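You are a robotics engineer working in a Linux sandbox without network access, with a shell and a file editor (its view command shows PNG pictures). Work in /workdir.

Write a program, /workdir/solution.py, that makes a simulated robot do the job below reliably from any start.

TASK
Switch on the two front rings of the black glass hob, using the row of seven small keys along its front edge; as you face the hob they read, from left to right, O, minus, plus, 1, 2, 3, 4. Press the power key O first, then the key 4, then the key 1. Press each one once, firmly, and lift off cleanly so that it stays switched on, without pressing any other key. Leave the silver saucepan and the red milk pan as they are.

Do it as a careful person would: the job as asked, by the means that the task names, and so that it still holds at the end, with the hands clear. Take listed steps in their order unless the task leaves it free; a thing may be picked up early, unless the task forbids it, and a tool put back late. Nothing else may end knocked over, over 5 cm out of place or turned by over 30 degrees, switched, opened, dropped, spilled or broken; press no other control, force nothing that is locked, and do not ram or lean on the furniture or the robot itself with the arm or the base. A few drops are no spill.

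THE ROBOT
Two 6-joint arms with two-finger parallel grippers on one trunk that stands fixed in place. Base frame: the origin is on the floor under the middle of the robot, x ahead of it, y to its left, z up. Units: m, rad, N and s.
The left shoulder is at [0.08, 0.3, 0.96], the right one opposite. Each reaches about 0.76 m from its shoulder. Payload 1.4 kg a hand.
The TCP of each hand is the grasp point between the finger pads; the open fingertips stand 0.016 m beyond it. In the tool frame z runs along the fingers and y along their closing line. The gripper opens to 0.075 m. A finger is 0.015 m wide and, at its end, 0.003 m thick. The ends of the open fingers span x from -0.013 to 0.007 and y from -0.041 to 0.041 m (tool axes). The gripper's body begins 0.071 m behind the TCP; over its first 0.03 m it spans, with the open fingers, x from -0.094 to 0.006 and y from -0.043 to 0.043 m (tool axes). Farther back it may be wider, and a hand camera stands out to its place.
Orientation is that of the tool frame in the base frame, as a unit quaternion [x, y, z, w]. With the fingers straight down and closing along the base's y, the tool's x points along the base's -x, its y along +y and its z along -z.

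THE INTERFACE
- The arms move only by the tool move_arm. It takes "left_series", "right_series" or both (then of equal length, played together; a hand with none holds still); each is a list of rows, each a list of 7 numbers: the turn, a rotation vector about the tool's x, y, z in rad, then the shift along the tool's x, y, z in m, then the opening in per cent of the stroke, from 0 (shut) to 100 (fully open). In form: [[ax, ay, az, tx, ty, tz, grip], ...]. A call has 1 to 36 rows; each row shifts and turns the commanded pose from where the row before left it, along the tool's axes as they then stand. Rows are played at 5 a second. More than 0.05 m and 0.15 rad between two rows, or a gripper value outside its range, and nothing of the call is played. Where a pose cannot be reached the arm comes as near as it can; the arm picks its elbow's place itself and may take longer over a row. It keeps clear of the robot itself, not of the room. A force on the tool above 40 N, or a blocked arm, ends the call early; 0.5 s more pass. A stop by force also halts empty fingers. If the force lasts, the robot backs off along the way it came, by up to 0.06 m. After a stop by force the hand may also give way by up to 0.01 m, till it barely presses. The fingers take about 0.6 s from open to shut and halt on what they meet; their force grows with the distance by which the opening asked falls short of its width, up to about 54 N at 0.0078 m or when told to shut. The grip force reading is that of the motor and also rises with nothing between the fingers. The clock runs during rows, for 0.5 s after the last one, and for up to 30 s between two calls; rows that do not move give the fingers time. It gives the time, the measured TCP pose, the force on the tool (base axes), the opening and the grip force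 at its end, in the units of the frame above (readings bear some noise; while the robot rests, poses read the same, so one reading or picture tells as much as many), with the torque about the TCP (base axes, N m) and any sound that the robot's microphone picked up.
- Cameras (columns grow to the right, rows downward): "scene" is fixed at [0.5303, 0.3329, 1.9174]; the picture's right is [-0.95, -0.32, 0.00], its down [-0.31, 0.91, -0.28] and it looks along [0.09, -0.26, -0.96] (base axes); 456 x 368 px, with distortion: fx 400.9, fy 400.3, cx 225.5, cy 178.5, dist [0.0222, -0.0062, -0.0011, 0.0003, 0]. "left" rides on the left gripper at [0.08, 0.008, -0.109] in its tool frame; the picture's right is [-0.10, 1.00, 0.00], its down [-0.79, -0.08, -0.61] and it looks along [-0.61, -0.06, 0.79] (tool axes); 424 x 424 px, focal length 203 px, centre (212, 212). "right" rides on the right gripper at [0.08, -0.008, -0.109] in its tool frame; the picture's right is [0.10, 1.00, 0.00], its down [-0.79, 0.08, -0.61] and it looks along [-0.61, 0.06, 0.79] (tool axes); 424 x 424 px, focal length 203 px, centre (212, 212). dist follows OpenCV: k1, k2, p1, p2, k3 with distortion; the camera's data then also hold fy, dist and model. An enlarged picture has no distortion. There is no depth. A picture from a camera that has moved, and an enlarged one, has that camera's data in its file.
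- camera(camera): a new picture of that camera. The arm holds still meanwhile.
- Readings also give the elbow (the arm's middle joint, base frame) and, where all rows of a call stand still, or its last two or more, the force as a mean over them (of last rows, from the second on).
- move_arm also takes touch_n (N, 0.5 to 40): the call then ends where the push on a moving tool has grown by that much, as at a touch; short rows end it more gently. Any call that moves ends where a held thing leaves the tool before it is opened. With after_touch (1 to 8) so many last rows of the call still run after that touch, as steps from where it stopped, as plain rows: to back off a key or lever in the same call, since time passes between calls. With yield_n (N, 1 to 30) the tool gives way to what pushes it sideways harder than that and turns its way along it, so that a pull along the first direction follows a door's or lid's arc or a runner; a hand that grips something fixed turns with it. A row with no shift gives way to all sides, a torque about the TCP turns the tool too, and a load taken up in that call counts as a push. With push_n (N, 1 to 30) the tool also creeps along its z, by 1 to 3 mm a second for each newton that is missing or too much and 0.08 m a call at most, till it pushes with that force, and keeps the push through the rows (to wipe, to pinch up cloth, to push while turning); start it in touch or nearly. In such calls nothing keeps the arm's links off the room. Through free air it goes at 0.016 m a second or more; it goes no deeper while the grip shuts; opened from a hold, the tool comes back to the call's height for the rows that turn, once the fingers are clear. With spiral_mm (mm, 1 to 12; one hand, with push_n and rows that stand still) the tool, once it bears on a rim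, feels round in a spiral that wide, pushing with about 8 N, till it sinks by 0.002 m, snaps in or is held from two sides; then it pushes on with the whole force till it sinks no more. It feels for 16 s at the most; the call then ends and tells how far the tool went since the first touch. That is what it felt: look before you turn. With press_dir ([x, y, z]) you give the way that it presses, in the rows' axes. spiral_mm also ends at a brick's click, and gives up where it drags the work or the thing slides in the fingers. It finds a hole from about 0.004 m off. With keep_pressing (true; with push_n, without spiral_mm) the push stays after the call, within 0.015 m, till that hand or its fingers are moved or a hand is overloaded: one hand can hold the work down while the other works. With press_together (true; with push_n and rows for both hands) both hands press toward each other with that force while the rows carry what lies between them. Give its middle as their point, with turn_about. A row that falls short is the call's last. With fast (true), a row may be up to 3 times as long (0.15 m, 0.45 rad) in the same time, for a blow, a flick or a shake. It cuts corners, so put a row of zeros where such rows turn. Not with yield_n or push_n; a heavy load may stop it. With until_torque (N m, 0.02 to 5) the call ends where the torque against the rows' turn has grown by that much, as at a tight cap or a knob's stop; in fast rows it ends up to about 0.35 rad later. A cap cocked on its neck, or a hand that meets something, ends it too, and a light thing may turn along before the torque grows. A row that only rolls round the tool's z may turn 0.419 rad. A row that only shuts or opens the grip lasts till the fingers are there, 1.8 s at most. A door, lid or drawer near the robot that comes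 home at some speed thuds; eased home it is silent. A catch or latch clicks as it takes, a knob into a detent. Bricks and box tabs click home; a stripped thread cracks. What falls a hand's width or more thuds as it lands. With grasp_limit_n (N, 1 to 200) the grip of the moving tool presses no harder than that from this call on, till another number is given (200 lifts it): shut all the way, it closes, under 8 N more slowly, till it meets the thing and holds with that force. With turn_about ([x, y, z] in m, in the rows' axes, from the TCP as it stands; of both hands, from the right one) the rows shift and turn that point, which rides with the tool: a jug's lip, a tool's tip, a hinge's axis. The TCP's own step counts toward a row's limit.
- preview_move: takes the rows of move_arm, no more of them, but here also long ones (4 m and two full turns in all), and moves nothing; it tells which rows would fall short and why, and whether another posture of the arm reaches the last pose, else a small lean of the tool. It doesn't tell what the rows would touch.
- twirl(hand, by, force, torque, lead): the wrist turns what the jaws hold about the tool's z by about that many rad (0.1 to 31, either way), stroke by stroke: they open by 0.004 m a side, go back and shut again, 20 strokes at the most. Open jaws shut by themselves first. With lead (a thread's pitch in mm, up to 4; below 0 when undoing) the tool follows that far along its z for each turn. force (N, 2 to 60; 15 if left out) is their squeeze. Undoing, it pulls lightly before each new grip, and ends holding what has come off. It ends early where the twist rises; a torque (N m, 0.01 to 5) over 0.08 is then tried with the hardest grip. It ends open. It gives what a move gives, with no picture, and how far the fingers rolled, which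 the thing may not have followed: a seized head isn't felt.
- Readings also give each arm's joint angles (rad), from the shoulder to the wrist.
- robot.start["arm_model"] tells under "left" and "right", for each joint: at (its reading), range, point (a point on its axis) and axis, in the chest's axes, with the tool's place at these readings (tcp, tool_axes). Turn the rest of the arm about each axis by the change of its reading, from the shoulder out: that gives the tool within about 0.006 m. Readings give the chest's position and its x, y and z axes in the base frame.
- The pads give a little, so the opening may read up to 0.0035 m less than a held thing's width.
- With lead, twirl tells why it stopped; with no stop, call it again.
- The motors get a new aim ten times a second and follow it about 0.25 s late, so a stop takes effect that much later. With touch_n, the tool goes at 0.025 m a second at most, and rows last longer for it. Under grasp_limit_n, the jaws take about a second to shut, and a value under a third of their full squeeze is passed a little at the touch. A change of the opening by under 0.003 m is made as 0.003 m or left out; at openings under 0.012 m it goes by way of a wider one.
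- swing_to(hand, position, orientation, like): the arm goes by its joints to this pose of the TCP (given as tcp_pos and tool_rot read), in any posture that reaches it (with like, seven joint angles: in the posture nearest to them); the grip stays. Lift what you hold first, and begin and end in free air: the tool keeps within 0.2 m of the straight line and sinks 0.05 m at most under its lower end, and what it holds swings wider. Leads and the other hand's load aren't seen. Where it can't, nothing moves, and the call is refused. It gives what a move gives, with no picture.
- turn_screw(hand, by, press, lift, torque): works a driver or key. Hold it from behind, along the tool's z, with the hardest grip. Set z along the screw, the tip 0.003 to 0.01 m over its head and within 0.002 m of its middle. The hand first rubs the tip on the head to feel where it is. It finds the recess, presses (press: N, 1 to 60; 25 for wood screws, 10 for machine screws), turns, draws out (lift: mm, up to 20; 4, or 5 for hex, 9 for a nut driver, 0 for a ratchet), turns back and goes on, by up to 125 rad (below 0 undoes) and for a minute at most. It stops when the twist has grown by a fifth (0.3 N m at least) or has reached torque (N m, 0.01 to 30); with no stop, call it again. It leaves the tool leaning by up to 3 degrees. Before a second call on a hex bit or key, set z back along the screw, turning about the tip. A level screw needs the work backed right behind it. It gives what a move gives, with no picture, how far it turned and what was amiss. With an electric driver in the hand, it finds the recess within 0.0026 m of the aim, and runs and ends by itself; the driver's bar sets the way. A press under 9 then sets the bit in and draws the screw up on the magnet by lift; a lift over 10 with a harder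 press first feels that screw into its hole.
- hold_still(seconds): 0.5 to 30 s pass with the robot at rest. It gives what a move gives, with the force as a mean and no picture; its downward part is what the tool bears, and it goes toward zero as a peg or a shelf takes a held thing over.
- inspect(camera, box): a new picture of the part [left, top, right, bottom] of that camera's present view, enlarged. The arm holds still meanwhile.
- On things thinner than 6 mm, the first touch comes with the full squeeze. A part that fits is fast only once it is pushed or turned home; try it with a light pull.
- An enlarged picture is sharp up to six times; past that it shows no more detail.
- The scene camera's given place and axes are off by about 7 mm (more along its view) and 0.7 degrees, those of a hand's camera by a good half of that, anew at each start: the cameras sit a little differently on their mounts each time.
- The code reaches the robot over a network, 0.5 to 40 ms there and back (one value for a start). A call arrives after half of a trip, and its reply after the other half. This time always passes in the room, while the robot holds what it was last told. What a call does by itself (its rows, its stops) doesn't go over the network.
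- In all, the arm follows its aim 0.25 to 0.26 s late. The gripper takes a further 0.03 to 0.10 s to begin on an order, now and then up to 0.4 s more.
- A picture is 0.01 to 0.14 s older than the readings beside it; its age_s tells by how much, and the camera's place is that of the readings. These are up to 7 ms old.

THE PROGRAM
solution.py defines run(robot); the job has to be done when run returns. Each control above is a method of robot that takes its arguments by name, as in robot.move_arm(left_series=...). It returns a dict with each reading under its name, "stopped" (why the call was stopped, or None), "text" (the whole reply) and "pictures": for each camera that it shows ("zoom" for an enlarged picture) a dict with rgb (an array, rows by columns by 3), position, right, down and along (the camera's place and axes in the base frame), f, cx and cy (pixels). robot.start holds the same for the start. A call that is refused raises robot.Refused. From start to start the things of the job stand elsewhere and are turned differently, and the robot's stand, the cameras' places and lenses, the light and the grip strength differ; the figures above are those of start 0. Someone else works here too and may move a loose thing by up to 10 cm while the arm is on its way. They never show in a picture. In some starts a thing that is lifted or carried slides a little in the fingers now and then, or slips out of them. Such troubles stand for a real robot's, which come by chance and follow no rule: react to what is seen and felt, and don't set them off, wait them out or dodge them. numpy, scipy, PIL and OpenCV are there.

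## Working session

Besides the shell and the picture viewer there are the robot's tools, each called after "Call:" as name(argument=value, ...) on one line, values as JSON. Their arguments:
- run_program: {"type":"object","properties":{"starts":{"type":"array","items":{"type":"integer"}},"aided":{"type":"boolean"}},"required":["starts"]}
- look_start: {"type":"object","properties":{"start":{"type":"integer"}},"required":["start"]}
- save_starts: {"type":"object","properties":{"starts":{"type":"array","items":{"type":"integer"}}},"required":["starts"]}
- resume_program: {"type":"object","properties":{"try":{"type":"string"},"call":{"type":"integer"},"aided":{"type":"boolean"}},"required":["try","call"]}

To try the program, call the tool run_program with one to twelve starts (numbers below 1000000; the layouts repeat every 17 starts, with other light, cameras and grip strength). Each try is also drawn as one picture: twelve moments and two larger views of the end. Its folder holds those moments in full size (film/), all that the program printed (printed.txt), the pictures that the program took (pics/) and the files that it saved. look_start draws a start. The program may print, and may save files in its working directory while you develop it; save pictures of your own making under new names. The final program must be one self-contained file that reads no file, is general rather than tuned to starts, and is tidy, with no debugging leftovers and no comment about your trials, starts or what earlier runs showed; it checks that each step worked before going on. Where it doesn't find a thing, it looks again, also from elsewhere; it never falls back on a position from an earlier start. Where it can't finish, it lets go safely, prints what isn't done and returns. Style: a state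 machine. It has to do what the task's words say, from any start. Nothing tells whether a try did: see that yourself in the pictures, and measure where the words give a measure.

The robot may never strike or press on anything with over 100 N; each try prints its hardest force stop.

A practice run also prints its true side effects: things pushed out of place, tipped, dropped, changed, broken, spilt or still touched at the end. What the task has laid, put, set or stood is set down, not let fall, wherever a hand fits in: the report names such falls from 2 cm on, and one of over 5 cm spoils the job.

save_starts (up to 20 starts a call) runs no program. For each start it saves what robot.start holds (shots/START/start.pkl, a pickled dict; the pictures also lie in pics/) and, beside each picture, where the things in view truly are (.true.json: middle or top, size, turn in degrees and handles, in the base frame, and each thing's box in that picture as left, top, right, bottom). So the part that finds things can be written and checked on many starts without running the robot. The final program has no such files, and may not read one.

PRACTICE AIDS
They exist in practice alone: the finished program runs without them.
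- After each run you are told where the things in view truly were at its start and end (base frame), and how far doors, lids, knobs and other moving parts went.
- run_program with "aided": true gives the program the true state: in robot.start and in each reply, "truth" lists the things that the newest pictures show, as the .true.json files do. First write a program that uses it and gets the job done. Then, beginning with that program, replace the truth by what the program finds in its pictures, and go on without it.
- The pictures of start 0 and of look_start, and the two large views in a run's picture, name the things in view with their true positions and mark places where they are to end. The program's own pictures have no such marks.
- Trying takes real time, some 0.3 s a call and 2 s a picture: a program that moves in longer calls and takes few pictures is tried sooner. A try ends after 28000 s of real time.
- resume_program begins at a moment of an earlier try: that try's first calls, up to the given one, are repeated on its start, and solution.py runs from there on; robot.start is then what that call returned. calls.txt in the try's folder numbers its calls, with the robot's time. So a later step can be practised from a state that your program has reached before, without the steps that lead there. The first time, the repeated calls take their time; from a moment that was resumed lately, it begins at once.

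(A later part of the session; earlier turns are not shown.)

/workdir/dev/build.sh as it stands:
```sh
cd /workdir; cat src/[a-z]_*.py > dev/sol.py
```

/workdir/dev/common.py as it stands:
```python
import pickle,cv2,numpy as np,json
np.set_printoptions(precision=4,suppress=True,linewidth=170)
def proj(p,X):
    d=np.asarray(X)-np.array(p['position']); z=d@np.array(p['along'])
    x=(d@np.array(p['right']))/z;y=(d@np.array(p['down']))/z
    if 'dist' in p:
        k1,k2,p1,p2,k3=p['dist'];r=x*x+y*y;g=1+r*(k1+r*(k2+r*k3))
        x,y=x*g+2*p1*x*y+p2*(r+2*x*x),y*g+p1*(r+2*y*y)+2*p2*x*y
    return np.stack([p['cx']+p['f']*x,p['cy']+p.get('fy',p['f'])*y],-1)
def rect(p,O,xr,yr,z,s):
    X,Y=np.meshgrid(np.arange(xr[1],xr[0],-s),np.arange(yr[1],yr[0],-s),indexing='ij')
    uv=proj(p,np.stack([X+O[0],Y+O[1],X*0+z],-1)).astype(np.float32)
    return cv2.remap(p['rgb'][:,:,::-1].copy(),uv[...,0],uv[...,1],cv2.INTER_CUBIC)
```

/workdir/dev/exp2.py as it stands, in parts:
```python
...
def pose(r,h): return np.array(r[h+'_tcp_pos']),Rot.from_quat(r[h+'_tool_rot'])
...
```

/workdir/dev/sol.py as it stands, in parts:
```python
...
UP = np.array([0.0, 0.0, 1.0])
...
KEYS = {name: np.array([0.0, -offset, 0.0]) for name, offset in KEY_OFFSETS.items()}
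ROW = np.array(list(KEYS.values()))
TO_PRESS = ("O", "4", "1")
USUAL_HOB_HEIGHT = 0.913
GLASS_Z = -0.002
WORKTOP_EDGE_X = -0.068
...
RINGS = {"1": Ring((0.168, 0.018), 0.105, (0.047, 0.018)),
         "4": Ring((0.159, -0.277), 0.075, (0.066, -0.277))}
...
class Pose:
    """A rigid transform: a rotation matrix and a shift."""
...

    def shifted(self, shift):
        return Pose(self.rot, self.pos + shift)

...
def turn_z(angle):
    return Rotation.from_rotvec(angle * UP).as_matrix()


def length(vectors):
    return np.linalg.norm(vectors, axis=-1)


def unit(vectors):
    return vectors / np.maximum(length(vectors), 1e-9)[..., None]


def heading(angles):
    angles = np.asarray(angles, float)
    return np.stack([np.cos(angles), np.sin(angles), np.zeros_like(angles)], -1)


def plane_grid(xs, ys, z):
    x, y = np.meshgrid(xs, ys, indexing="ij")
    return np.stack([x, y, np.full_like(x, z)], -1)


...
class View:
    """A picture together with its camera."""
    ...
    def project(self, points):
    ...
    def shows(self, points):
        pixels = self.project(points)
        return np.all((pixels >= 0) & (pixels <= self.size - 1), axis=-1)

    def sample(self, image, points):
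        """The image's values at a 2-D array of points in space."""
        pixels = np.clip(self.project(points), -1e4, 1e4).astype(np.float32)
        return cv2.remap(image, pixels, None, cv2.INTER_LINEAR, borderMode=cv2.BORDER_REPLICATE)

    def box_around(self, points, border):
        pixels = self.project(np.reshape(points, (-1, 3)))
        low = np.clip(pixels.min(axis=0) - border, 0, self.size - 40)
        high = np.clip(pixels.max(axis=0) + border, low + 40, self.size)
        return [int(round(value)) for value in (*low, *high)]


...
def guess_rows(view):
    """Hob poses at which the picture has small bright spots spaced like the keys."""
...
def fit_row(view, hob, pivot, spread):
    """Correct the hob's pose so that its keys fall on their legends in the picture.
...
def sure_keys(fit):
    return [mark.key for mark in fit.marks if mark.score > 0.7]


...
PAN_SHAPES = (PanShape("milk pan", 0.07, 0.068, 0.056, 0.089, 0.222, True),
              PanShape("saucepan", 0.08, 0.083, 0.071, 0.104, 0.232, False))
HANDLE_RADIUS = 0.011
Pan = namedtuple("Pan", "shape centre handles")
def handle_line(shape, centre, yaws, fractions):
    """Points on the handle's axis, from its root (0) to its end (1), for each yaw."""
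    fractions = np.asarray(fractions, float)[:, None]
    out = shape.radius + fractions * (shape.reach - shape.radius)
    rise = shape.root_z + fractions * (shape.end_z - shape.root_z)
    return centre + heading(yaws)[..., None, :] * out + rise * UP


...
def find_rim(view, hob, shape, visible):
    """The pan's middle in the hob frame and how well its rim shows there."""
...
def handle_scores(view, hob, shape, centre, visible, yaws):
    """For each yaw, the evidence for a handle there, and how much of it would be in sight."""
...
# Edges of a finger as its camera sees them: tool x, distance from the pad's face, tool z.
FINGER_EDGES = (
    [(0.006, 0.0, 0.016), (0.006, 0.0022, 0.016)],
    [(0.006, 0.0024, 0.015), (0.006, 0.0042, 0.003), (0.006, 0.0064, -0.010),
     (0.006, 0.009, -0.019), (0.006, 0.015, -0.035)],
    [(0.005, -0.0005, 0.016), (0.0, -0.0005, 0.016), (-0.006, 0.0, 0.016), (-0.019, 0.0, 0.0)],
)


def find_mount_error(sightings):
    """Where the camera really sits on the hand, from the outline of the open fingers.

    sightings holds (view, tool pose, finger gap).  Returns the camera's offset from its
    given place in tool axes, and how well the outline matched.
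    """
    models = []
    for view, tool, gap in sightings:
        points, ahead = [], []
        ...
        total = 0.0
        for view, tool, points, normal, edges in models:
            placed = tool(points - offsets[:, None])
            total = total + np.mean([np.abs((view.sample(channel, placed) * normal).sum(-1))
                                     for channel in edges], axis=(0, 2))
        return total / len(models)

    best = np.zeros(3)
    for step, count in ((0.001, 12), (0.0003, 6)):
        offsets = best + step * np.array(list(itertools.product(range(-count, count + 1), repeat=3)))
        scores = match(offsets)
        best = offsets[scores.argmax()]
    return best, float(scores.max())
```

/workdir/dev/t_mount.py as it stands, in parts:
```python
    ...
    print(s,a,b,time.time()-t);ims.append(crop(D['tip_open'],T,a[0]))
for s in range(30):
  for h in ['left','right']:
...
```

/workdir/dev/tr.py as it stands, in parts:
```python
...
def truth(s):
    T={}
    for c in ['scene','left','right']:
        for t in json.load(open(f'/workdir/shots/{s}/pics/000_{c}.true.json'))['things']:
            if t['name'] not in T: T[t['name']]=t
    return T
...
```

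View /workdir/dev/a.png

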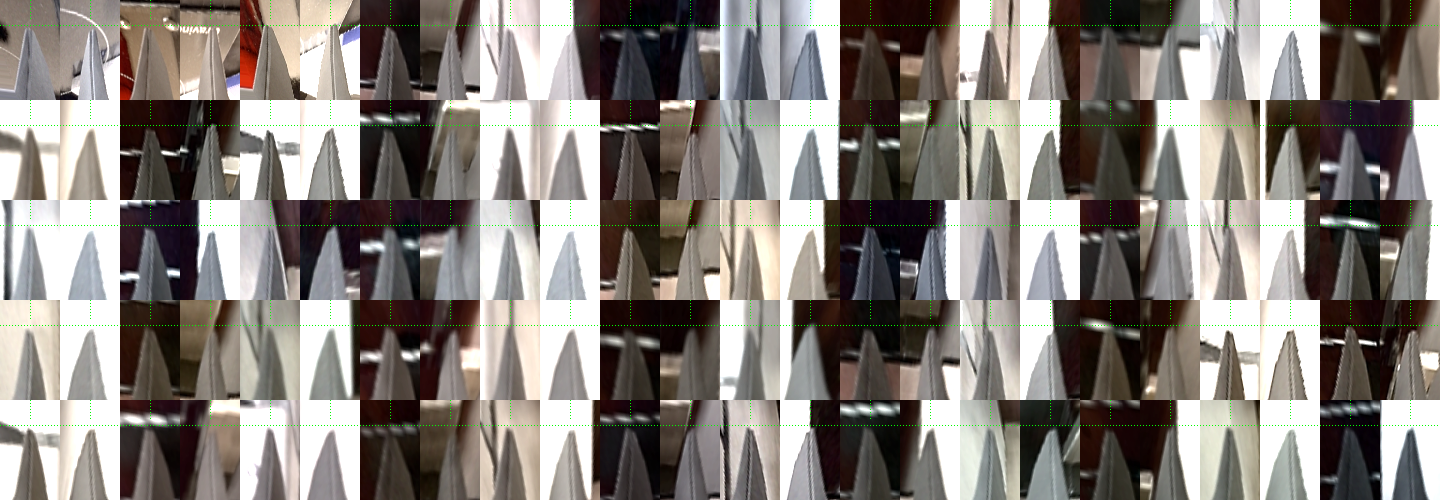

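```bash
cd /workdir; python3 - <<'E'
s=open('src/e_mount.py').read()
a=s.index('FINGER_EDGES = (');b=s.index('def find_mount')
s=s[:a]+'''FINGER_EDGES = (
    [(0.0065, 0.0008, 0.0155), (0.0065, 0.003, 0.0155)],
    [(0.0065, 0.0032, 0.0145), (0.0065, 0.005, 0.003), (0.007, 0.0072, -0.010),
     (0.007, 0.0098, -0.019), (0.008, 0.016, -0.035)],
    [(0.005, 0.0003, 0.0155), (0.0, 0.0003, 0.016), (-0.006, 0.0008, 0.016), (-0.019, 0.0008, 0.0)],
)


'''+s[b:]
s=s.replace("((0.001, 12), (0.0003, 6))","((0.0012, 13), (0.0003, 6))")
open('src/e_mount.py','w').write(s)
E
sh dev/build.sh; sed -i 's/range(30)/range(57)/' dev/t_mount.py; python3 dev/t_mount.py
cat > src/f_plan.py <<'E'


# ---------------------------------------------------------------- the hand, the arm and the room

FINGERTIP = np.array([0.0, 0.0, 0.016])
FINGERTIP_HALF = np.array([0.0055, 0.003, 0.0])
WRIST = np.array([-0.044, 0.0, -0.166])
CAMERA_PLACE = np.array([0.08, 0.0, -0.109])
CAMERA_LOOK = np.array([-0.61, 0.0, 0.79])
# Cross-sections of the shut gripper: tool z, least x, greatest x, half width along y.
HAND_SECTIONS = np.array([
    (-0.087, -0.100, 0.012, 0.055), (-0.064, -0.100, 0.012, 0.055), (-0.058, -0.098, 0.011, 0.039),
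    (-0.050, -0.094, 0.010, 0.035), (-0.040, -0.074, 0.009, 0.027), (-0.020, -0.047, 0.008, 0.016),
    (0.000, -0.022, 0.007, 0.008), (0.016, -0.006, 0.006, 0.003)])
# Motor, camera stalk and camera as balls: tool x, y, z and radius.
HAND_BALLS = np.array([
    (-0.044, 0, -0.100, 0.036), (-0.044, 0, -0.130, 0.036), (-0.044, 0, -0.166, 0.040),
    (-0.083, 0, -0.095, 0.024), (0.005, 0, -0.118, 0.016), (0.030, 0, -0.118, 0.016),
    (0.055, 0, -0.118, 0.016), (0.080, 0, -0.118, 0.026)])


def hand_shape():
    """The shut hand as rows of tool x, y, z and radius."""
    balls = [HAND_BALLS]
    for z in (0.016, 0.008, 0.0, -0.01, -0.02, -0.03, -0.04, -0.05, -0.064, -0.076, -0.087):
        low, high, half = (np.interp(z, HAND_SECTIONS[:, 0], column) for column in HAND_SECTIONS.T[1:])
        xs = np.linspace(low, high, int((high - low) / 0.016) + 2)
        ys = np.linspace(-half, half, int(2 * half / 0.016) + 2)
        balls.append([(x, y, z, 0.0) for x in xs for y in ys if x in (low, high) or abs(y) == half])
    return np.concatenate(balls)


HAND = hand_shape()


def hand_rotation(yaw, pitch, roll):
    """Fingers leaning by pitch from straight down towards the heading yaw, rolled by roll."""
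    angles = np.stack(np.broadcast_arrays(yaw, np.pi - np.asarray(pitch), roll), -1)
    return Rotation.from_euler("ZYZ", angles).as_matrix()


def lowest_point(rots):
    """The point of the shut fingertips, in tool axes, that meets a level surface first."""
    return FINGERTIP - FINGERTIP_HALF * np.clip(rots[..., 2, :] / 0.25, -1, 1)


def hand_at(rot, point):
    """The tool's pose with its lowest fingertip point at the given place."""
    return Pose(rot, point - rot @ lowest_point(rot))


def trace(poses, step=0.02, turn=0.1):
    """Rotations and positions at even steps along straight moves from pose to pose."""
    rots, places = [poses[0].rot[None]], [poses[0].pos[None]]
    for first, second in zip(poses, poses[1:]):
        swing = Rotation.from_matrix(first.rot.T @ second.rot).as_rotvec()
        count = int(max(length(second.pos - first.pos) / step, length(swing) / turn)) + 1
        shares = np.arange(1, count + 1)[:, None] / count
        rots.append(first.rot @ Rotation.from_rotvec(shares * swing).as_matrix())
        places.append(first.pos + shares * (second.pos - first.pos))
    return np.concatenate(rots), np.concatenate(places)


class Linkage:
    """An arm's joints: a turret, three joints in an upright plane, a wrist bend and a roll."""

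    def __init__(self, model, chest):
        self.points = chest(model["point"])
        self.angles = np.array(model["at"])
        self.limits = np.array(model["range"])
        forward = np.cross(chest.rot @ model["axis"][1], UP)
        links = np.diff([*self.points[[1, 3, 4]], self.points[5] - 0.04 * forward], axis=0)
        self.lengths = length(links)
        self.slopes = np.arctan2(links[:, 2], links @ forward)

    def solve(self, rots, places):
        """For tool poses: the least angle left to a joint's end, and balls around wrist and forearm."""
        fingers = rots[..., 2]
        wrist = places + rots @ WRIST
        forward = unit((wrist - self.points[0]) * (1, 1, 0))
        sideways = np.cross(UP, forward)
        bend_axis = unit(np.cross(fingers, sideways))
        down = np.cross(sideways, bend_axis)
        knuckle = wrist - self.lengths[2] * down
        shoulder = self.points[0] * (1, 1, 0) + self.points[1, 2] * UP + 0.02 * forward
        out, rise = ((knuckle - shoulder) * forward).sum(-1), (knuckle - shoulder)[..., 2]
        upper, fore = self.lengths[:2]
        span = np.hypot(out, rise)
        opening = np.arccos(np.clip((upper ** 2 + span ** 2 - fore ** 2) / (2 * upper * span), -1, 1))
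        first = np.arctan2(rise, out) + opening
        second = np.arctan2(rise - upper * np.sin(first), out - upper * np.cos(first))
        third = np.arctan2(down[..., 2], (down * forward).sum(-1))
        dips = self.slopes - np.stack([first, second, third], -1)
        pitches = self.angles[[1, 3, 4]] + np.diff(dips, axis=-1, prepend=0)
        bend = np.arccos(np.clip((fingers * sideways).sum(-1), -1, 1))
        roll = np.arccos(np.clip(-(rots[..., 0] * bend_axis).sum(-1), -1, 1))
        joints = np.concatenate([pitches, bend[..., None], roll[..., None]], -1)
        low, high = self.limits[[1, 3, 4, 5, 6]].T
        slack = np.minimum(joints - low, high - joints)
        slack[..., 3] -= 0.3
        slack = np.minimum(slack.min(-1), 6 * (upper + fore - 0.02 - span))
        elbow = shoulder + upper * (np.cos(first)[..., None] * forward + np.sin(first)[..., None] * UP)
        balls = [wrist + 0.055 * bend_axis, knuckle]
        balls += [knuckle + share * (elbow - knuckle) for share in (0.2, 0.4, 0.6, 0.8, 1.0)]
        return slack, np.stack(balls, -2)


ARM_BALL_RADIUS = 0.05


def corner_distance(first, second):
    """The signed distance to the quarter space where both coordinates are negative."""
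    outside = np.hypot(np.maximum(first, 0), np.maximum(second, 0))
    return outside + np.minimum(np.maximum(first, second), 0)


def pan_distance(points, pans):
    """The distance of points in the hob frame to the nearest pan or handle."""
    nearest = np.full(points.shape[:-1], 1.0)
    for shape, centre, handles in pans:
        beside = length(points[..., :2] - centre[:2]) - shape.radius
        nearest = np.minimum(nearest, corner_distance(beside, points[..., 2] - shape.height))
        for root, end in handle_line(shape, centre, handles, (0.0, 1.0)):
            rod = end - root
            share = np.clip((points - root) @ rod / (rod @ rod), 0, 1)
            nearest = np.minimum(nearest, length(points - root - share[..., None] * rod) - HANDLE_RADIUS)
    return nearest


def kitchen_distance(points):
    """The distance of points in the hob frame to the worktops and to the tall unit on the right."""
    x, y, z = np.moveaxis(points, -1, 0)
    worktop = corner_distance(np.minimum(WORKTOP_EDGE_X - x, 0.25 - y), z - GLASS_Z)
    return np.minimum(worktop, corner_distance(-0.1 - x, y + 0.47))


# ---------------------------------------------------------------- choosing how to press

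HOVER = 0.012
AMPLE_ROOM = 2.5
Plan = namedtuple("Plan", "score room side rot away route")


class Planner:
    """Chooses one arm's hand pose and path for a key, given where the hob and the pans are."""

    def __init__(self, side, linkage, hob, pans):
        self.side, self.linkage, self.hob, self.pans = side, linkage, hob, pans

    def room(self, rots, places, extra=0.0):
        """For tool poses: the least clearance, in units of how far that part may be off.

        Poses that the arm cannot take have a negative room.
        """
        slack, arm = self.linkage.solve(rots, places)
        hand = places[:, None] + HAND[:, :3] @ rots.transpose(0, 2, 1)
        balls = np.concatenate([hand, arm], axis=1)
        radii = np.concatenate([HAND[:, 3], np.full(arm.shape[1], ARM_BALL_RADIUS)])
        from_tip = np.minimum(length(balls - (places + rots @ FINGERTIP)[:, None]), 0.2)
        local = self.hob.local(balls)
        by_pans = (pan_distance(local, self.pans) - radii) / (0.005 + extra + 0.06 * from_tip)
        by_kitchen = (kitchen_distance(local) - radii) / (0.0005 + extra + 0.09 * from_tip)
        by_kitchen[from_tip < 0.02] = AMPLE_ROOM
        own_side = (SIDES[self.side] * balls[..., 1] + 0.22 - radii) / 0.01
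        least = np.minimum(np.minimum(by_pans, by_kitchen), own_side).min(axis=1)
        return np.minimum(np.minimum(least, (slack - 0.04) / 0.04), AMPLE_ROOM)

    def keys_in_sight(self, rots, places):
        """For tool poses: which keys the hand camera sees, and how steeply (a sine)."""
        keys = self.hob(ROW)
        rays = (keys - places[:, None]) @ rots - CAMERA_PLACE
        in_frame = unit(rays) @ CAMERA_LOOK > 0.74
        share = (0.008 - CAMERA_PLACE[0]) / np.minimum(rays[..., 0], -1e-6)
        crossing = CAMERA_PLACE + share[..., None] * rays
        half = np.interp(crossing[..., 2], HAND_SECTIONS[:, 0], HAND_SECTIONS[:, 3])
        behind_hand = (share < 1) & (crossing[..., 2] < 0.019) & (np.abs(crossing[..., 1]) < half + 0.003)
        to_camera = (places + rots @ CAMERA_PLACE)[:, None] - keys
        steepness = unit(to_camera)[..., 2]
        way = keys[:, None] + np.linspace(0.1, 1.0, 10)[:, None] * to_camera[..., None, :]
        behind_pan = pan_distance(self.hob.local(way), self.pans).min(axis=-1) < 0.003
        return in_frame & ~behind_hand & ~behind_pan & (steepness > 0.15), steepness

    def route(self, start, goal):
        """The roomiest of a few ways between two tool poses, as (room, poses after start)."""
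        ways = [[goal]]
        for back, up in ((0.05, 0.0), (0.05, 0.05), (0.1, 0.0), (0.1, 0.08), (0.0, 0.08)):
            ways.append([goal.shifted((-back, 0.0, up)), goal])
        best = (-np.inf, None)
        for way in ways:
            room = self.room(*trace([start] + way), extra=0.005)[1:].min()
            if room > best[0] + 0.1:
                best = (room, way)
            if room > AMPLE_ROOM - 0.5:
                break
        return best

    def plans(self, key, start):
        """Ways to press the key with this arm, coming from the tool pose start."""
        target, index = self.hob(KEYS[key]), list(KEYS).index(key)
        grid = itertools.product(range(-75, 76, 15), (10, 20, 28, 35, 42, 48, 54), range(-105, 106, 15))
        yaw, pitch, roll = np.radians(list(grid)).T
        rots = self.hob.rot @ hand_rotation(yaw, pitch, roll)
        places = target - np.einsum("nij,nj->ni", rots, lowest_point(rots))
        room = np.minimum(self.room(rots, places), self.room(rots, places + HOVER * UP))
        sight, steepness = self.keys_in_sight(rots, places + HOVER * UP)
        merit = (np.minimum(steepness[:, index] / 0.5, 1.0) + 0.2 * np.minimum(sight.sum(axis=1), 4)
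                 - 0.1 * np.abs(yaw) - 0.1 * np.abs(roll) - 0.1 * np.abs(pitch - 0.5))
        usable = np.flatnonzero((room > 0) & sight[:, index])
        found = []
        for n in usable[np.argsort(-(room_worth(room) + merit)[usable])][:30]:
            if len(found) >= 4 and room_worth(room[n]) + merit[n] < max(plan.score for plan in found):
                break
            hover = Pose(rots[n], places[n] + HOVER * UP)
            way_in, worth, away = self.way_in(hover, yaw[n])
            if way_in > 0:
                way_there, route = self.route(start, hover.shifted(STAND_OFF * away))
                least = min(room[n], way_in, way_there)
                if least > 0:
                    score = room_worth(least) + merit[n] + worth
                    found.append(Plan(score, least, self.side, rots[n], away, route))
        return found

    def way_in(self, hover, yaw):
        """The best straight approach to the hover pose: room, a mark for sight, direction away."""
        steps = np.linspace(0.0, STAND_OFF, 7)[1:, None]
        rots = np.repeat(hover.rot[None], len(steps), axis=0)
        options = []
        for bearing, rise in itertools.product((0.0, yaw, -0.6, 0.6), (0.5, 0.25, 1.0)):
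            away = self.hob.rot @ unit(rise * UP - heading(bearing))
            room = self.room(rots, hover.pos + steps * away, extra=0.05 * steps).min()
            sight = self.keys_in_sight(rots[:1], hover.pos + steps[-1:] * away)[0]
            options.append((room, 0.3 * min(sight.sum() - 4, 0), away))
        return max(options, key=lambda option: room_worth(option[0]) + option[1])


def room_worth(room):
    return 2.5 * np.sqrt(np.maximum(room, 0))
E
cat >> src/a_head.py <<'E'

SIDES = {"left": 1, "right": -1}
STAND_OFF = 0.09
E
sh dev/build.sh; cat > dev/t_plan.py <<'E'
from common import *
from sol import *
import sol,time,tr
d=pickle.load(open('shots/0/start.pkl','rb'))
chest=Pose(np.array(d['chest axes']).T,d['chest position'])
L={s:Linkage(d['arm_model'][s],chest) for s in SIDES}
def wait(s): return hand_at(hand_rotation(0,np.radians(35),0),np.array([0.29,0.3*SIDES[s],1.04]))
def ypr(R):
    a=Rotation.from_matrix(R).as_euler('ZYZ',degrees=True);return '%4.0f %3.0f %4.0f'%(a[0],180-a[1],a[2])
def layout(s):
    T=tr.truth(s);O=np.array(T['hob one zone key']['handles'][0])+[0,0.14,0];pans=[]
    for sh in PAN_SHAPES:
        t=T[sh.name];c=np.array(t['centre'])-0.076*heading(np.radians(t['yaw']))-O;c[2]=0
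        pans.append(Pan(sh,c,np.radians([t['yaw']])))
    return Pose(np.eye(3),O),pans
if __name__=='__main__':
  for p,q,j in [([0.4328,0.1168,0.9745],[0.003,0.926,-0.002,0.379],[0.565,0.093,0.0,1.885,0.468,1.953,0.421]),([0.4329,0.1167,1.1744],[-0.539,0.543,-0.454,0.456],[0.585,-0.361,0.0,2.126,0.012,2.143,1.679]),([0.3955,0.3006,1.0095],[0.003,1.0,0.003,0.002],[0.002,0.433,0.0,1.176,1.525,1.576,-0.005])]:
    sl,b=L['left'].solve(Rotation.from_quat([q]).as_matrix(),np.array([p]));print(sl,b[0,-1],j)
  for s in range(17):
    hob,pans=layout(s);out=[];t=time.time()
    for key in TO_PRESS:
        o=key+':'
        for side in SIDES:
            P=Planner(side,L[side],hob,pans).plans(key,wait(side))
            if P:
                p=max(P,key=lambda p:p.score);o+=' %s %.1f r%.1f (%s)%d'%(side[0],p.score,p.room,ypr(p.rot),len(p.route))
            else: o+=' %s %24s'%(side[0],'-')
        out.append(o)
    print('%2d'%s,' | '.join(out),round(time.time()-t,1))
E
python3 dev/t_plan.py
```

```text
1 (array([ 0.0012,  0.0048, -0.0006]), 0.7111348270970395) (array([0.0006, 0.0048, 0.0003]), 0.8999901612329808) 1.3160855770111084
2 (array([ 0.0033,  0.0021, -0.0024]), 0.6649043335374204) (array([ 0.0033,  0.0027, -0.0027]), 0.8928457897034602) 0.9904944896697998
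13 (array([-0.0003,  0.0018,  0.0075]), 0.7208788960347811) (array([-0.0006,  0.0012,  0.0084]), 0.9093970556827742) 1.1533963680267334
[ 0.0006 -0.0007 -0.0004  0.9131] [0.0035 0.0027 0.0044 0.0496] [0.0078 0.0081 0.0114 0.9836] 0.7649788876860865
[0.8563] [0.0978 0.2762 1.2228] [0.565, 0.093, 0.0, 1.885, 0.468, 1.953, 0.421]
[0.3815] [-0.0007  0.3405  1.2071] [0.585, -0.361, 0.0, 2.126, 0.012, 2.143, 1.679]
[0.0149] [0.1913 0.2999 1.1994] [0.002, 0.433, 0.0, 1.176, 1.525, 1.576, -0.005]
 0 O: l 5.7 r2.5 ( -15  28    0)1 r                        - | 4: l 4.1 r1.4 (   0  48   90)2 r 5.0 r2.1 (  30  42   75)2 | 1: l 5.6 r2.5 ( -30  35  -30)1 r 3.1 r0.6 (  30  54  -60)1 1.5
 1 O: l 5.6 r2.5 ( -30  35   30)1 r                        - | 4: l 5.1 r2.0 (  15  42  -45)1 r 5.1 r2.0 (  15  42  -45)2 | 1: l 5.7 r2.5 (  -0  28   15)1 r 4.7 r2.1 (  30  54   30)2 1.5
 2 O: l 5.4 r2.4 ( -30  42  -30)1 r                        - | 4: l 4.9 r2.0 ( -30  48  -60)1 r 4.0 r1.5 (   0  54  -75)1 | 1: l 5.4 r2.5 (  -0  42   60)1 r 4.0 r1.3 (  15  54   75)1 1.6
 3 O: l 5.7 r2.5 ( -15  28    0)1 r                        - | 4: l 5.6 r2.5 ( -30  42  -60)1 r 5.3 r2.4 (   0  48  -45)1 | 1: l 5.7 r2.5 (   0  28  -30)1 r 5.2 r2.5 (  15  48   75)1 1.5
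 4 O: l 5.7 r2.5 (   0  35   30)1 r                        - | 4: l 5.6 r2.5 (   0  42  -45)1 r 5.4 r2.5 (  15  48   75)1 | 1: l 5.7 r2.5 (  -0  35  -30)1 r                        - 1.6
 5 O: l 5.7 r2.5 (   0  35   30)1 r                        - | 4: l 5.6 r2.5 (   0  42  -45)1 r 5.4 r2.5 (  15  48   75)1 | 1: l 5.6 r2.5 ( -15  42  -60)1 r                        - 1.4
 6 O: l 5.6 r2.5 ( -45  35  -45)1 r                        - | 4: l 5.7 r2.5 (  -0  35  -30)1 r 5.5 r2.5 (  45  35  -90)2 | 1: l 5.7 r2.5 (   0  35   30)1 r 3.9 r1.1 (  30  54   75)2 1.7
 7 O: l 5.7 r2.5 ( -15  28    0)1 r                        - | 4: l 5.4 r2.5 ( -15  42   60)1 r 5.5 r2.5 (  45  35  -90)2 | 1: l 5.7 r2.5 (  -0  35  -30)1 r 4.9 r2.0 (  30  48  -90)1 1.5
 8 O: l 5.7 r2.5 ( -15  28    0)1 r                        - | 4: l 5.6 r2.5 (   0  42  -45)1 r 5.5 r2.5 (  45  35  -90)2 | 1: l 5.7 r2.5 (   0  28  -30)1 r 5.2 r2.1 (  30  48   75)1 1.5
 9 O: l 5.7 r2.5 (  -0  28   15)1 r                        - | 4: l 5.6 r2.5 ( -30  42  -60)1 r 5.6 r2.5 (  30  35  -30)1 | 1: l 5.7 r2.5 (  -0  35  -30)1 r 5.6 r2.5 (  15  42   60)1 1.5
10 O: l 5.7 r2.5 ( -15  28    0)1 r                        - | 4: l 5.7 r2.5 (  -0  35  -30)1 r 5.7 r2.5 (  15  35    0)2 | 1: l 5.8 r2.5 (   0  28    0)1 r 5.6 r2.5 (  15  42   60)2 1.6
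11 O: l 5.7 r2.5 (   0  35   30)1 r                        - | 4: l 5.1 r2.5 ( -15  54  -30)1 r 5.5 r2.5 (  60  42  -75)2 | 1: l 5.6 r2.5 ( -15  42  -60)1 r 5.0 r2.3 (  15  48   75)1 1.5
12 O: l 4.7 r1.8 ( -15  48  -75)1 r                        - | 4: l 5.7 r2.5 (  -0  35  -30)1 r 5.7 r2.5 (  15  35    0)2 | 1: l 5.7 r2.5 (   0  35   30)1 r 5.6 r2.5 (  15  42   60)2 1.6
13 O: l 5.1 r2.1 ( -60  48  -60)1 r                        - | 4: l 5.6 r2.5 (   0  42  -45)1 r 5.5 r2.5 (  45  35  -90)2 | 1: l 5.7 r2.5 (   0  35    0)1 r 5.2 r2.1 (  30  48   75)1 1.5
14 O: l 5.3 r2.5 ( -60  48  -45)1 r                        - | 4: l 5.2 r2.3 (  -0  48   75)1 r 5.1 r2.2 (  15  48   75)2 | 1: l 5.8 r2.5 (   0  28    0)1 r 5.2 r2.5 (  30  48   -0)2 1.6
15 O: l 5.4 r2.5 (   0  42  -60)1 r                        - | 4: l 5.6 r2.5 (   0  42  -45)1 r 5.5 r2.4 (  15  42  -45)1 | 1: l 5.7 r2.5 (   0  35   30)1 r 5.2 r2.1 (  30  48   75)1 1.4
16 O: l 5.7 r2.5 ( -15  28    0)1 r                        - | 4: l 5.7 r2.5 (  -0  35  -30)1 r 5.7 r2.5 (  15  35    0)2 | 1: l 5.8 r2.5 (   0  28    0)1 r 5.6 r2.5 (  15  42   60)2 1.6
```

```bash
cd /workdir; cat > src/g_arm.py <<'E'


# ---------------------------------------------------------------- driving an arm

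class Setback(Exception):
    """A step did not work out; the hand withdraws and the key is tried afresh."""


class Link:
    """Passes calls on to the robot and counts the clicks that its microphone reports."""

    def __init__(self, robot):
        self.robot = robot
        self.clicks = 0

    def call(self, control, **arguments):
        try:
            reply = getattr(self.robot, control)(**arguments)
        except self.robot.Refused as refusal:
            raise Setback(f"{control} was refused ({refusal})") from refusal
        self.clicks += sum(line.count("click") for line in reply["text"].splitlines()
                           if line.startswith("heard"))
        return reply

    def picture(self, camera):
        return View(self.call("camera", camera=camera)["pictures"][camera])

    def close_up(self, camera, box):
        return View(self.call("inspect", camera=camera, box=box)["pictures"]["zoom"])


class Arm:
    """One arm: its commanded pose (aim), its measured pose, and its hand camera."""

    def __init__(self, link, side, start):
        self.link, self.side = link, side
        chest = Pose(np.transpose(start["chest axes"]), start["chest position"])
        self.linkage = Linkage(start["arm_model"][side], chest)
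        self.read(start)
        self.aim = self.pose
        self.grip = 100.0
        self.first_picture = start["pictures"][side]
        self.first_sighting = (View(self.first_picture), self.pose, self.gap)
        self.camera_on_hand = self.pose.inverse() @ self.first_sighting[0].camera
        self.mount_error = None

    def read(self, reply):
        rot = Rotation.from_quat(reply[f"{self.side}_tool_rot"]).as_matrix()
        self.pose = Pose(rot, reply[f"{self.side}_tcp_pos"])
        self.force = np.array(reply[f"{self.side}_force"])
        self.gap = reply[f"{self.side}_finger_gap"]

    def waiting_pose(self, outward=0.0):
        """A pose in front of the worktop that leaves the scene camera a free view."""
        place = np.array([0.29, SIDES[self.side] * (0.3 + outward), 1.04 + outward])
        return hand_at(hand_rotation(0.0, 0.6, 0.0), place)

    def fingertip(self):
        return self.pose(lowest_point(self.pose.rot))

    def rows_through(self, aims, step, turn):
        rots, places = trace([self.aim] + aims, step, turn)
        back = rots[:-1].transpose(0, 2, 1)
        turns = Rotation.from_matrix(back @ rots[1:]).as_rotvec()
        shifts = np.einsum("nij,nj->ni", back, np.diff(places, axis=0))
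        return np.column_stack([turns, shifts, np.full(len(turns), self.grip)]).tolist()

    def can_reach(self, poses):
        rows = self.rows_through(poses, 0.05, 0.15)[:36]
        reply = self.link.call("preview_move", **{f"{self.side}_series": rows})
        return "every row is in reach" in reply["text"]

    def command(self, aim, step, rest=0):
        """Move the commanded pose straight to aim, then rest for so many rows."""
        rows = self.rows_through([aim], step, 0.1) + [[0.0] * 6 + [self.grip]] * rest
        for first in range(0, len(rows), 36):
            reply = self.link.call("move_arm", **{f"{self.side}_series": rows[first:first + 36]})
            self.read(reply)
            if reply["stopped"] or "out of reach" in reply["text"]:
                self.aim = self.pose
                raise Setback(reply["stopped"] or f"the {self.side} arm fell short of its pose")
        self.aim = aim

    def go(self, goal, step=0.025, rest=2):
        """Bring the measured pose to goal, allowing for how far the arm now sags from its aim."""
        aim = Pose(goal.rot @ self.pose.rot.T @ self.aim.rot, goal.pos + self.aim.pos - self.pose.pos)
        if length(aim.pos - goal.pos) > 0.025:
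            aim = goal
        self.command(aim, step, rest)
        if length(self.pose.pos - goal.pos) > 0.03:
            raise Setback(f"something holds the {self.side} arm back")

    def set_grip(self, opening):
        self.grip = opening
        self.command(self.aim, 0.01, rest=2)

    def whole_view(self):
        """The hand camera's present view, for choosing a part of it to enlarge."""
        view = View(self.first_picture)
        view.camera = self.pose @ self.camera_on_hand
        return view

    def look_at(self, points, border):
        """A close-up of the points, with the camera at its calibrated place."""
        view = self.link.close_up(self.side, self.whole_view().box_around(points, border))
        if self.mount_error is not None:
            view.camera = view.camera.shifted(self.pose.rot @ self.mount_error)
        return view

    def make_ready(self):
        """Calibrate the camera against the open fingers, then shut them into one pointer."""
        if self.mount_error is None:
            view = self.look_at(self.pose([(0.006, y, z) for y in (-0.055, 0.055) for z in (-0.03, 0.02)]), 12)
            error, match = find_mount_error([self.first_sighting, (view, self.pose, self.gap)])
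            self.mount_error = error if match > 0.5 else np.zeros(3)
        if self.grip > 0:
            self.set_grip(0.0)
        if self.gap > 0.004:
            self.grip = 100.0
            raise Setback(f"the {self.side} fingers did not shut")

    def balls(self):
        """Centres and radii of balls that cover the hand and the forearm."""
        arm = self.linkage.solve(self.pose.rot, self.pose.pos)[1]
        return (np.concatenate([self.pose(HAND[:, :3]), arm]),
                np.concatenate([HAND[:, 3], np.full(len(arm), ARM_BALL_RADIUS)]))
E
cat > src/h_job.py <<'E'


# ---------------------------------------------------------------- the job

TRIES_PER_KEY = 6
FIRM_DEPTH = 0.025
MOST_DEPTH = 0.09
MOST_FORCE = 30.0


class HobJob:
    """The state machine: each state is a method that returns the next state."""

    def __init__(self, robot):
        self.link = Link(robot)
        self.arms = {side: Arm(self.link, side, robot.start) for side in SIDES}
        self.scene = View(robot.start["pictures"]["scene"])
        self.hob_in_scene = None     # the hob as the scene camera places it
        self.hob_in_hand = None      # the hob as the working hand's camera places it
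        self.hob = None              # the level hob that the arms steer by
        self.pans = []
        self.to_press = list(TO_PRESS)
        self.unconfirmed = []
        self.tries = 0
        self.failed_plans = []
        self.plan = None
        self.arm = None              # the arm that is out at the hob, if any
        self.last_pressed = None

    @property
    def key(self):
        return self.to_press[0]

    def run(self):
        state = self.clear_view
        while state is not None:
            try:
                state = state()
            except Setback as setback:
                state = self.after_setback(state, setback)

    def after_setback(self, state, setback):
        print(f"{state.__name__}: {setback}")
        self.tries += 1
        if self.plan is not None and state != self.withdraw:
            self.failed_plans.append(self.plan)
        if self.tries > TRIES_PER_KEY + 2 or state == self.report:
            return self.report if state != self.report else None
        return self.withdraw if self.arm is not None else self.next_step

    # ---- states

    def clear_view(self):
        """Draw both hands back from the worktop, out of the scene camera's way."""
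        for arm in self.arms.values():
            waiting = arm.waiting_pose()
            if arm.pose.pos[0] > waiting.pos[0] + 0.05:
                arm.go(arm.pose.shifted((-0.04, 0.0, 0.02)), rest=0)
            arm.go(waiting)
        return self.next_step

    def next_step(self):
        self.plan = None
        if not self.to_press or self.tries >= TRIES_PER_KEY:
            return self.report
        return self.find_hob if self.hob is None else self.find_pans

    def find_hob(self):
        """Find the row of keys; if need be, with the arms elsewhere and with the hand cameras."""
        for outward in (0.0, 0.08):
            for arm in self.arms.values():
                if outward or length(arm.pose.pos - arm.waiting_pose().pos) > 0.04:
                    arm.go(arm.waiting_pose(outward))
            for camera in ("scene", *SIDES):
                fit = self.row_seen_by(camera)
                if fit is not None:
                    self.hob_in_scene = fit.hob
                    middle = fit.hob(ROW[3])
                    middle[2] = (middle[2] + USUAL_HOB_HEIGHT) / 2
                    rot = turn_z(np.arctan2(-fit.hob.rot[0, 1], fit.hob.rot[1, 1]))
                    self.hob = Pose(rot, middle - rot @ ROW[3])
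                    return self.find_pans
        raise Setback("the row of keys is nowhere to be seen")

    def find_pans(self):
        pans = self.look_for_pans()
        if None in pans:
            for arm in self.arms.values():
                arm.go(arm.waiting_pose(0.08 * (self.tries % 2 == 0)))
            pans = self.look_for_pans()
        if None in pans:
            raise Setback("a pan is nowhere to be seen")
        self.pans = [self.with_handle(pan) for pan in pans]
        return self.choose_plan

    def choose_plan(self):
        """Take the best way to the key that the robot, too, finds within reach."""
        plans = [plan for arm in self.arms.values() for plan in self.planner(arm).plans(self.key, arm.pose)]

        def rating(plan):
            return plan.score - 0.5 * sum(plan.side == old.side and np.allclose(plan.rot, old.rot, atol=0.2)
                                          for old in self.failed_plans)

        for plan in sorted(plans, key=rating, reverse=True):
            arm = self.arms[plan.side]
            if arm.can_reach(plan.route + [hand_at(plan.rot, self.hob(KEYS[self.key]) - FIRM_DEPTH * UP)]):
                arm.make_ready()
                self.plan, self.arm, self.hob_in_hand = plan, arm, None
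                return self.travel
        raise Setback(f"there is no free way to key {self.key}")

    def travel(self):
        """Go to the stand-off pose, short of the key and clear of the pans."""
        for pose in self.plan.route:
            if self.pans_have_moved():
                return self.withdraw
            self.arm.go(pose)
        return self.close_in

    def close_in(self):
        """Approach in two stages, looking at the keys and the pans before each."""
        for distance in (0.4 * STAND_OFF, 0.0):
            self.sight_key()
            if self.pans_have_moved():
                return self.withdraw
            self.arm.go(self.hover_pose().shifted(distance * self.plan.away), step=0.012)
        return self.take_aim

    def take_aim(self):
        """Steer the fingertips over the middle of the key."""
        for tolerance in (0.0015, 0.002, 0.0025, 0.003, 0.004):
            self.sight_key()
            miss = self.hob(KEYS[self.key]) + HOVER * UP - self.arm.fingertip()
            if length(miss[:2]) < tolerance and abs(miss[2]) < 0.006:
                return self.press
            self.arm.command(self.arm.aim.shifted(0.8 * miss), 0.004, rest=2)
        raise Setback(f"the fingertips do not settle over key {self.key}")

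    def press(self):
        """Push straight down until the key clicks, make the press firm, and lift off."""
        arm, key = self.arm, self.key
        hover, clicks = arm.aim, self.link.clicks
        touching = hover.shifted((self.hob(KEYS[key]) - arm.fingertip())[2] * UP)
        try:
            depth = 0.015
            arm.command(touching.shifted(-depth * UP), 0.004, rest=1)
            while self.link.clicks == clicks and depth < MOST_DEPTH and arm.force[2] < MOST_FORCE:
                if depth > FIRM_DEPTH:
                    self.check_on_key()
                depth += 0.012
                arm.command(touching.shifted(-depth * UP), 0.004, rest=1)
            if self.link.clicks > clicks:
                arm.command(touching.shifted(-max(FIRM_DEPTH, depth + 0.006) * UP), 0.004)
        finally:
            if self.link.clicks > clicks:
                print(f"key {key} clicked")
                self.last_pressed = self.to_press.pop(0)
                self.tries, self.failed_plans = 0, []
            arm.command(hover.shifted(0.005 * UP), 0.012, rest=1)
        if self.link.clicks == clicks:
            raise Setback(f"key {key} did not click")
        return self.withdraw

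    def withdraw(self):
        """Back out to the waiting pose along the roomiest way."""
        arm = self.arm
        self.pans_have_moved()
        for pose in self.planner(arm).way_out(arm.pose, arm.waiting_pose()):
            arm.go(pose, step=0.02, rest=0)
        self.arm = None
        return self.confirm

    def confirm(self):
        """See that the ring of the key just pressed glows; the power key has only its click."""
        key, self.last_pressed = self.last_pressed, None
        if key in RINGS:
            print(f"ring {key} glows" if self.ring_glows(key) else f"ring {key} is not seen to glow yet")
        return self.next_step

    def report(self):
        dark = [key for key in RINGS if key not in self.to_press and not self.ring_glows(key)]
        if self.to_press:
            print("NOT DONE: keys not pressed:", ", ".join(self.to_press))
        if dark:
            print("NOT DONE: pressed, but not seen to glow: ring", ", ".join(dark))
        if self.arm is not None:
            print(f"NOT DONE: the {self.arm.side} hand could not be drawn clear")
        if not (self.to_press or dark or self.arm):
            print("done: both front rings are on and the hands are clear")
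        return None

    # ---- looking

    def planner(self, arm):
        return Planner(arm.side, arm.linkage, self.hob, self.pans)

    def hover_pose(self):
        return hand_at(self.plan.rot, self.hob(KEYS[self.key]) + HOVER * UP)

    def row_seen_by(self, camera):
        """The best fit of the row of keys in that camera's view, or None if it is doubtful."""
        whole = self.link.picture(camera)
        guesses = guess_rows(whole)
        fits = []
        for guess in guesses:
            if not fits or not view.shows(guess(ROW)).all():
                view = self.link.close_up(camera, whole.box_around(guess(ROW), 22))
            fits.append(fit_row(view, guess, guess(ROW[3]), (0.01, 0.01, 0.03, 0.01, 0.01, 0.015)))
            if len(sure_keys(fits[-1])) >= 5:
                break
        best = max(fits, key=lambda fit: sum(mark.score - 0.6 for mark in fit.marks))
        return best if len(sure_keys(best)) >= 3 else None

    def sight_key(self):
        """Measure with the hand camera where the key lies from the fingertips."""
        arm, place = self.arm, KEYS[self.key]
        in_sight = self.planner(arm).keys_in_sight(arm.pose.rot[None], arm.pose.pos[None])[0][0]
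        nearest = ROW[np.argsort(length(ROW - place) + ~in_sight)[:4]]
        first_look = self.hob_in_hand is None
        prior = self.hob if first_look else self.hob_in_hand
        spread = (0.06,) * 3 + (0.012,) * 3 if first_look else (0.02,) * 3 + (0.004,) * 3
        for points, border in (([place, *nearest[:3]], 30), (ROW, 45)):
            view = arm.look_at(prior(points), border)
            fit = fit_row(view, prior, view.camera.pos, spread)
            sure = sure_keys(fit)
            if len(sure) >= 3 or (self.key in sure and (len(sure) >= 2 or not first_look)):
                self.hob_in_hand = fit.hob
                self.hob = self.hob.shifted(fit.hob(place) - self.hob(place))
                return
        raise Setback(f"the hand camera does not make out key {self.key}")

    def check_on_key(self):
        """Before pushing harder, see that the fingertips bear on the key and not on the glass."""
        self.sight_key()
        if length((self.hob(KEYS[self.key]) - self.arm.fingertip())[:2]) > 0.008:
            raise Setback(f"the fingertips came down beside key {self.key}")

    def scene_close_up(self, points):
        """A close-up of points in the hob frame, and a mask of the pixels that no arm covers."""
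        view = self.link.close_up("scene", self.scene.box_around(self.hob_in_scene(points), 4))
        visible = np.ones(view.white.shape, np.float32)
        for arm in self.arms.values():
            centres, radii = arm.balls()
            centres = self.hob_in_scene(self.hob.local(centres))
            sizes = view.focal[0] * (radii + 0.015) / length(centres - view.camera.pos)
            for (u, v), size in zip(view.project(centres), sizes):
                cv2.circle(visible, (int(u), int(v)), int(size), 0.0, -1)
        return view, visible

    def look_for_pans(self):
        """Each pan, as yet without its handle, or None where its rim is not made out."""
        view, visible = self.scene_close_up(plane_grid((-0.04, 0.42), (-0.44, 0.16), 0.06))
        rims = [find_rim(view, self.hob_in_scene, shape, visible) for shape in PAN_SHAPES]
        return [Pan(shape, centre, None) if score > 0.25 else None
                for shape, (centre, score) in zip(PAN_SHAPES, rims)]

    def with_handle(self, pan):
        """The pan with every direction in which its handle may well point."""
        yaws = np.radians(np.arange(360.0))
        ends = handle_line(pan.shape, pan.centre, yaws[::10], (1.0,))
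        view, visible = self.scene_close_up(ends)
        scores, seen = handle_scores(view, self.hob_in_scene, pan.shape, pan.centre, visible, yaws)
        tops = np.flatnonzero(scores >= np.max([np.roll(scores, n) for n in range(-8, 9)], axis=0))
        likely = tops[scores[tops] >= min(0.7 * scores.max(), scores.max() - 0.15)]
        if scores.max() < 0.45:
            likely = np.union1d(likely, 10 * np.flatnonzero(seen[::10] < 0.4))
        return pan._replace(handles=yaws[likely])

    def pans_have_moved(self):
        """Look at the pans again and take in any change."""
        moved = False
        for n, (old, new) in enumerate(zip(self.pans, self.look_for_pans())):
            if new is not None and length(new.centre - old.centre) > 0.006:
                print(f"the {old.shape.name} has been moved")
                self.pans[n], moved = self.with_handle(new), True
        self.tries += 0.5 * moved
        return moved

    def ring_glows(self, key):
        """Whether the ring or its display shows bright red where no pan hides it."""
        ring = RINGS[key]
        across = np.linspace(-1.0, 1.0, 60)
        square = plane_grid(across, across, 0.0)
        patches = ((*ring.centre, GLASS_Z) + ring.radius * square, (*ring.lamp, GLASS_Z) + 0.007 * square)
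        view, visible = self.scene_close_up(np.array(patches))
        camera = self.hob_in_scene.local(view.camera.pos)
        for patch, least_share in zip(patches, (0.01, 0.15)):
            rays = patch[..., None, :] + np.linspace(0, 0.14, 15)[:, None] * unit(camera - patch)[..., None, :]
            free = pan_distance(rays, self.pans).min(axis=-1) > 0.006
            red, green, _ = np.moveaxis(view.sample(view.rgb, self.hob_in_scene(patch)), -1, 0)
            glow = (red > 140) & (red > 1.5 * green) & free & (view.sample(visible, self.hob_in_scene(patch)) > 0)
            if glow.mean() > least_share:
                return True
        return False


def run(robot):
    HobJob(robot).run()
E
python3 - <<'E'
p='/workdir/src/b_geom.py';s=open(p).read()
s=s.replace('''    def shifted(self, shift):''','''    def __matmul__(self, other):
        return Pose(self.rot @ other.rot, self(other.pos))

    def inverse(self):
        return Pose(self.rot.T, -self.pos @ self.rot)

    def shifted(self, shift):''');open(p,'w').write(s)
p='/workdir/src/c_row.py';s=open(p).read()
s=s.replace("mark.score > 0.7]","mark.score > 0.78]");open(p,'w').write(s)
p='/workdir/src/f_plan.py';s=open(p).read()
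s=s.replace('''

def room_worth(room):''','''
    def way_out(self, pose, waiting):
        """Poses that lead from pose, wherever it is, back to the waiting pose."""
        if self.hob.local(pose(FINGERTIP))[0] < -STAND_OFF - 0.04:
            return [waiting]
        best = (-np.inf, None)
        for bearing, rise in itertools.product((0.0, -0.6, 0.6, -1.1, 1.1), (0.5, 0.2, 1.0)):
            clear = pose.shifted(STAND_OFF * self.hob.rot @ unit(rise * UP - heading(bearing)))
            room = self.room(*trace([pose, clear], 0.012))[1:].min()
            if room > best[0]:
                onward, way = self.route(waiting, clear)
                if min(room, onward + 0.5) > best[0]:
                    best = (min(room, onward + 0.5), way[::-1] + [waiting])
        return best[1]


def room_worth(room):''');open(p,'w').write(s)
E
cat > dev/debug_tail.py <<'E'


# ======== DEV ONLY ========
import pickle as _pk, time as _tm
np.set_printoptions(precision=1, suppress=True, linewidth=200)
_LOG = []
_f = open('dbg.txt', 'w')
def _p(*a):
    print(*a, file=_f, flush=True)
def _ypr(R):
    a = Rotation.from_matrix(R).as_euler('ZYZ', degrees=True); return '(%.0f %.0f %.0f)' % (a[0], 180 - a[1], a[2])
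def _wrap(cls, name, after):
    old = getattr(cls, name) if cls else globals()[name]
    def new(*a, **k):
        r = old(*a, **k); after(r, *a, **k); return r
    new.__name__ = name
    if cls: setattr(cls, name, new)
    else: globals()[name] = new
_N = [0]
def _call(r, self, control, **k):
    _N[0] += 1
    for l in r['text'].splitlines():
        if l.startswith('heard') or 'out of reach' in l or 'stopped' in l or (control == 'preview_move' and 'every row' not in l): _p('   !!', _N[0], control, l[:200])
_wrap(Link, 'call', _call)
_wrap(Arm, 'command', lambda r, s, aim, step, rest=0: _p('   mv', _N[0], s.side[0], 'tip', s.fingertip() * 1000, 'lag', (s.pose.pos - aim.pos) * 1000, 'rot', np.degrees(Rotation.from_matrix(s.pose.rot @ aim.rot.T).as_rotvec()), 'F', s.force))
def _fit(r, view, hob, pivot, spread):
    _LOG.append(('fit', _N[0], view.rgb.astype(np.uint8), view.camera.rot, view.camera.pos, view.focal, view.centre, hob.rot, hob.pos, pivot, spread))
    _p('   fit', _N[0], 'f%.0f' % view.focal[0], ' '.join('%s:%.2f' % (m.key, m.score) for m in r.marks), 'rot', np.degrees(Rotation.from_matrix(r.hob.rot).as_rotvec()))
_wrap(None, 'fit_row', _fit)
_wrap(None, 'find_rim', lambda r, v, h, sh, vis: _p('   rim', _N[0], sh.name, r[0][:2] * 1000, '%.2f' % r[1]))
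def _hs(r, v, h, sh, c, vis, yaws):
    sc = r[0]; b = sc.argmax(); far = np.abs((np.arange(360) - b + 180) % 360 - 180) > 12
    _p('   handle', _N[0], sh.name, b, '%.2f 2nd %.2f' % (sc[b], sc[far].max()))
_wrap(None, 'handle_scores', _hs)
_wrap(None, 'find_mount_error', lambda r, s: _p('   mount', r[0] * 1000, '%.2f' % r[1]))
_wrap(HobJob, 'sight_key', lambda r, s: _p('   sight', s.key, 'key', s.hob(KEYS[s.key]) * 1000, 'key-tip', (s.hob(KEYS[s.key]) - s.arm.fingertip()) * 1000))
_wrap(HobJob, 'choose_plan', lambda r, s: _p('PLAN', s.key, s.plan.side, _ypr(s.plan.rot), 'room %.1f score %.1f' % (s.plan.room, s.plan.score), 'away', s.plan.away * 10, len(s.plan.route)))
_wrap(HobJob, 'find_hob', lambda r, s: _p('HOB', s.hob.pos * 1000, s.hob_in_scene.pos * 1000))
_wrap(HobJob, 'after_setback', lambda r, s, st, e: _p('SETBACK', st.__name__, e))
_wrap(HobJob, 'ring_glows', lambda r, s, k: _p('   glow', _N[0], k, r))
def run(robot):
    t = _tm.process_time()
    try: HobJob(robot).run()
    finally:
        _p('cpu', _tm.process_time() - t); _pk.dump(_LOG, open('log.pkl', 'wb'))
E
cat > dev/build.sh <<'E'
cd /workdir; cat src/[a-z]_*.py > dev/sol.py; cat dev/sol.py dev/debug_tail.py > solution.py
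E
sh dev/build.sh; python3 -m pyflakes dev/sol.py 2>&1 | head; python3 -c "import sys;sys.path.insert(0,'dev');import sol"
```

```text
python3.13: No module named pyflakes
```

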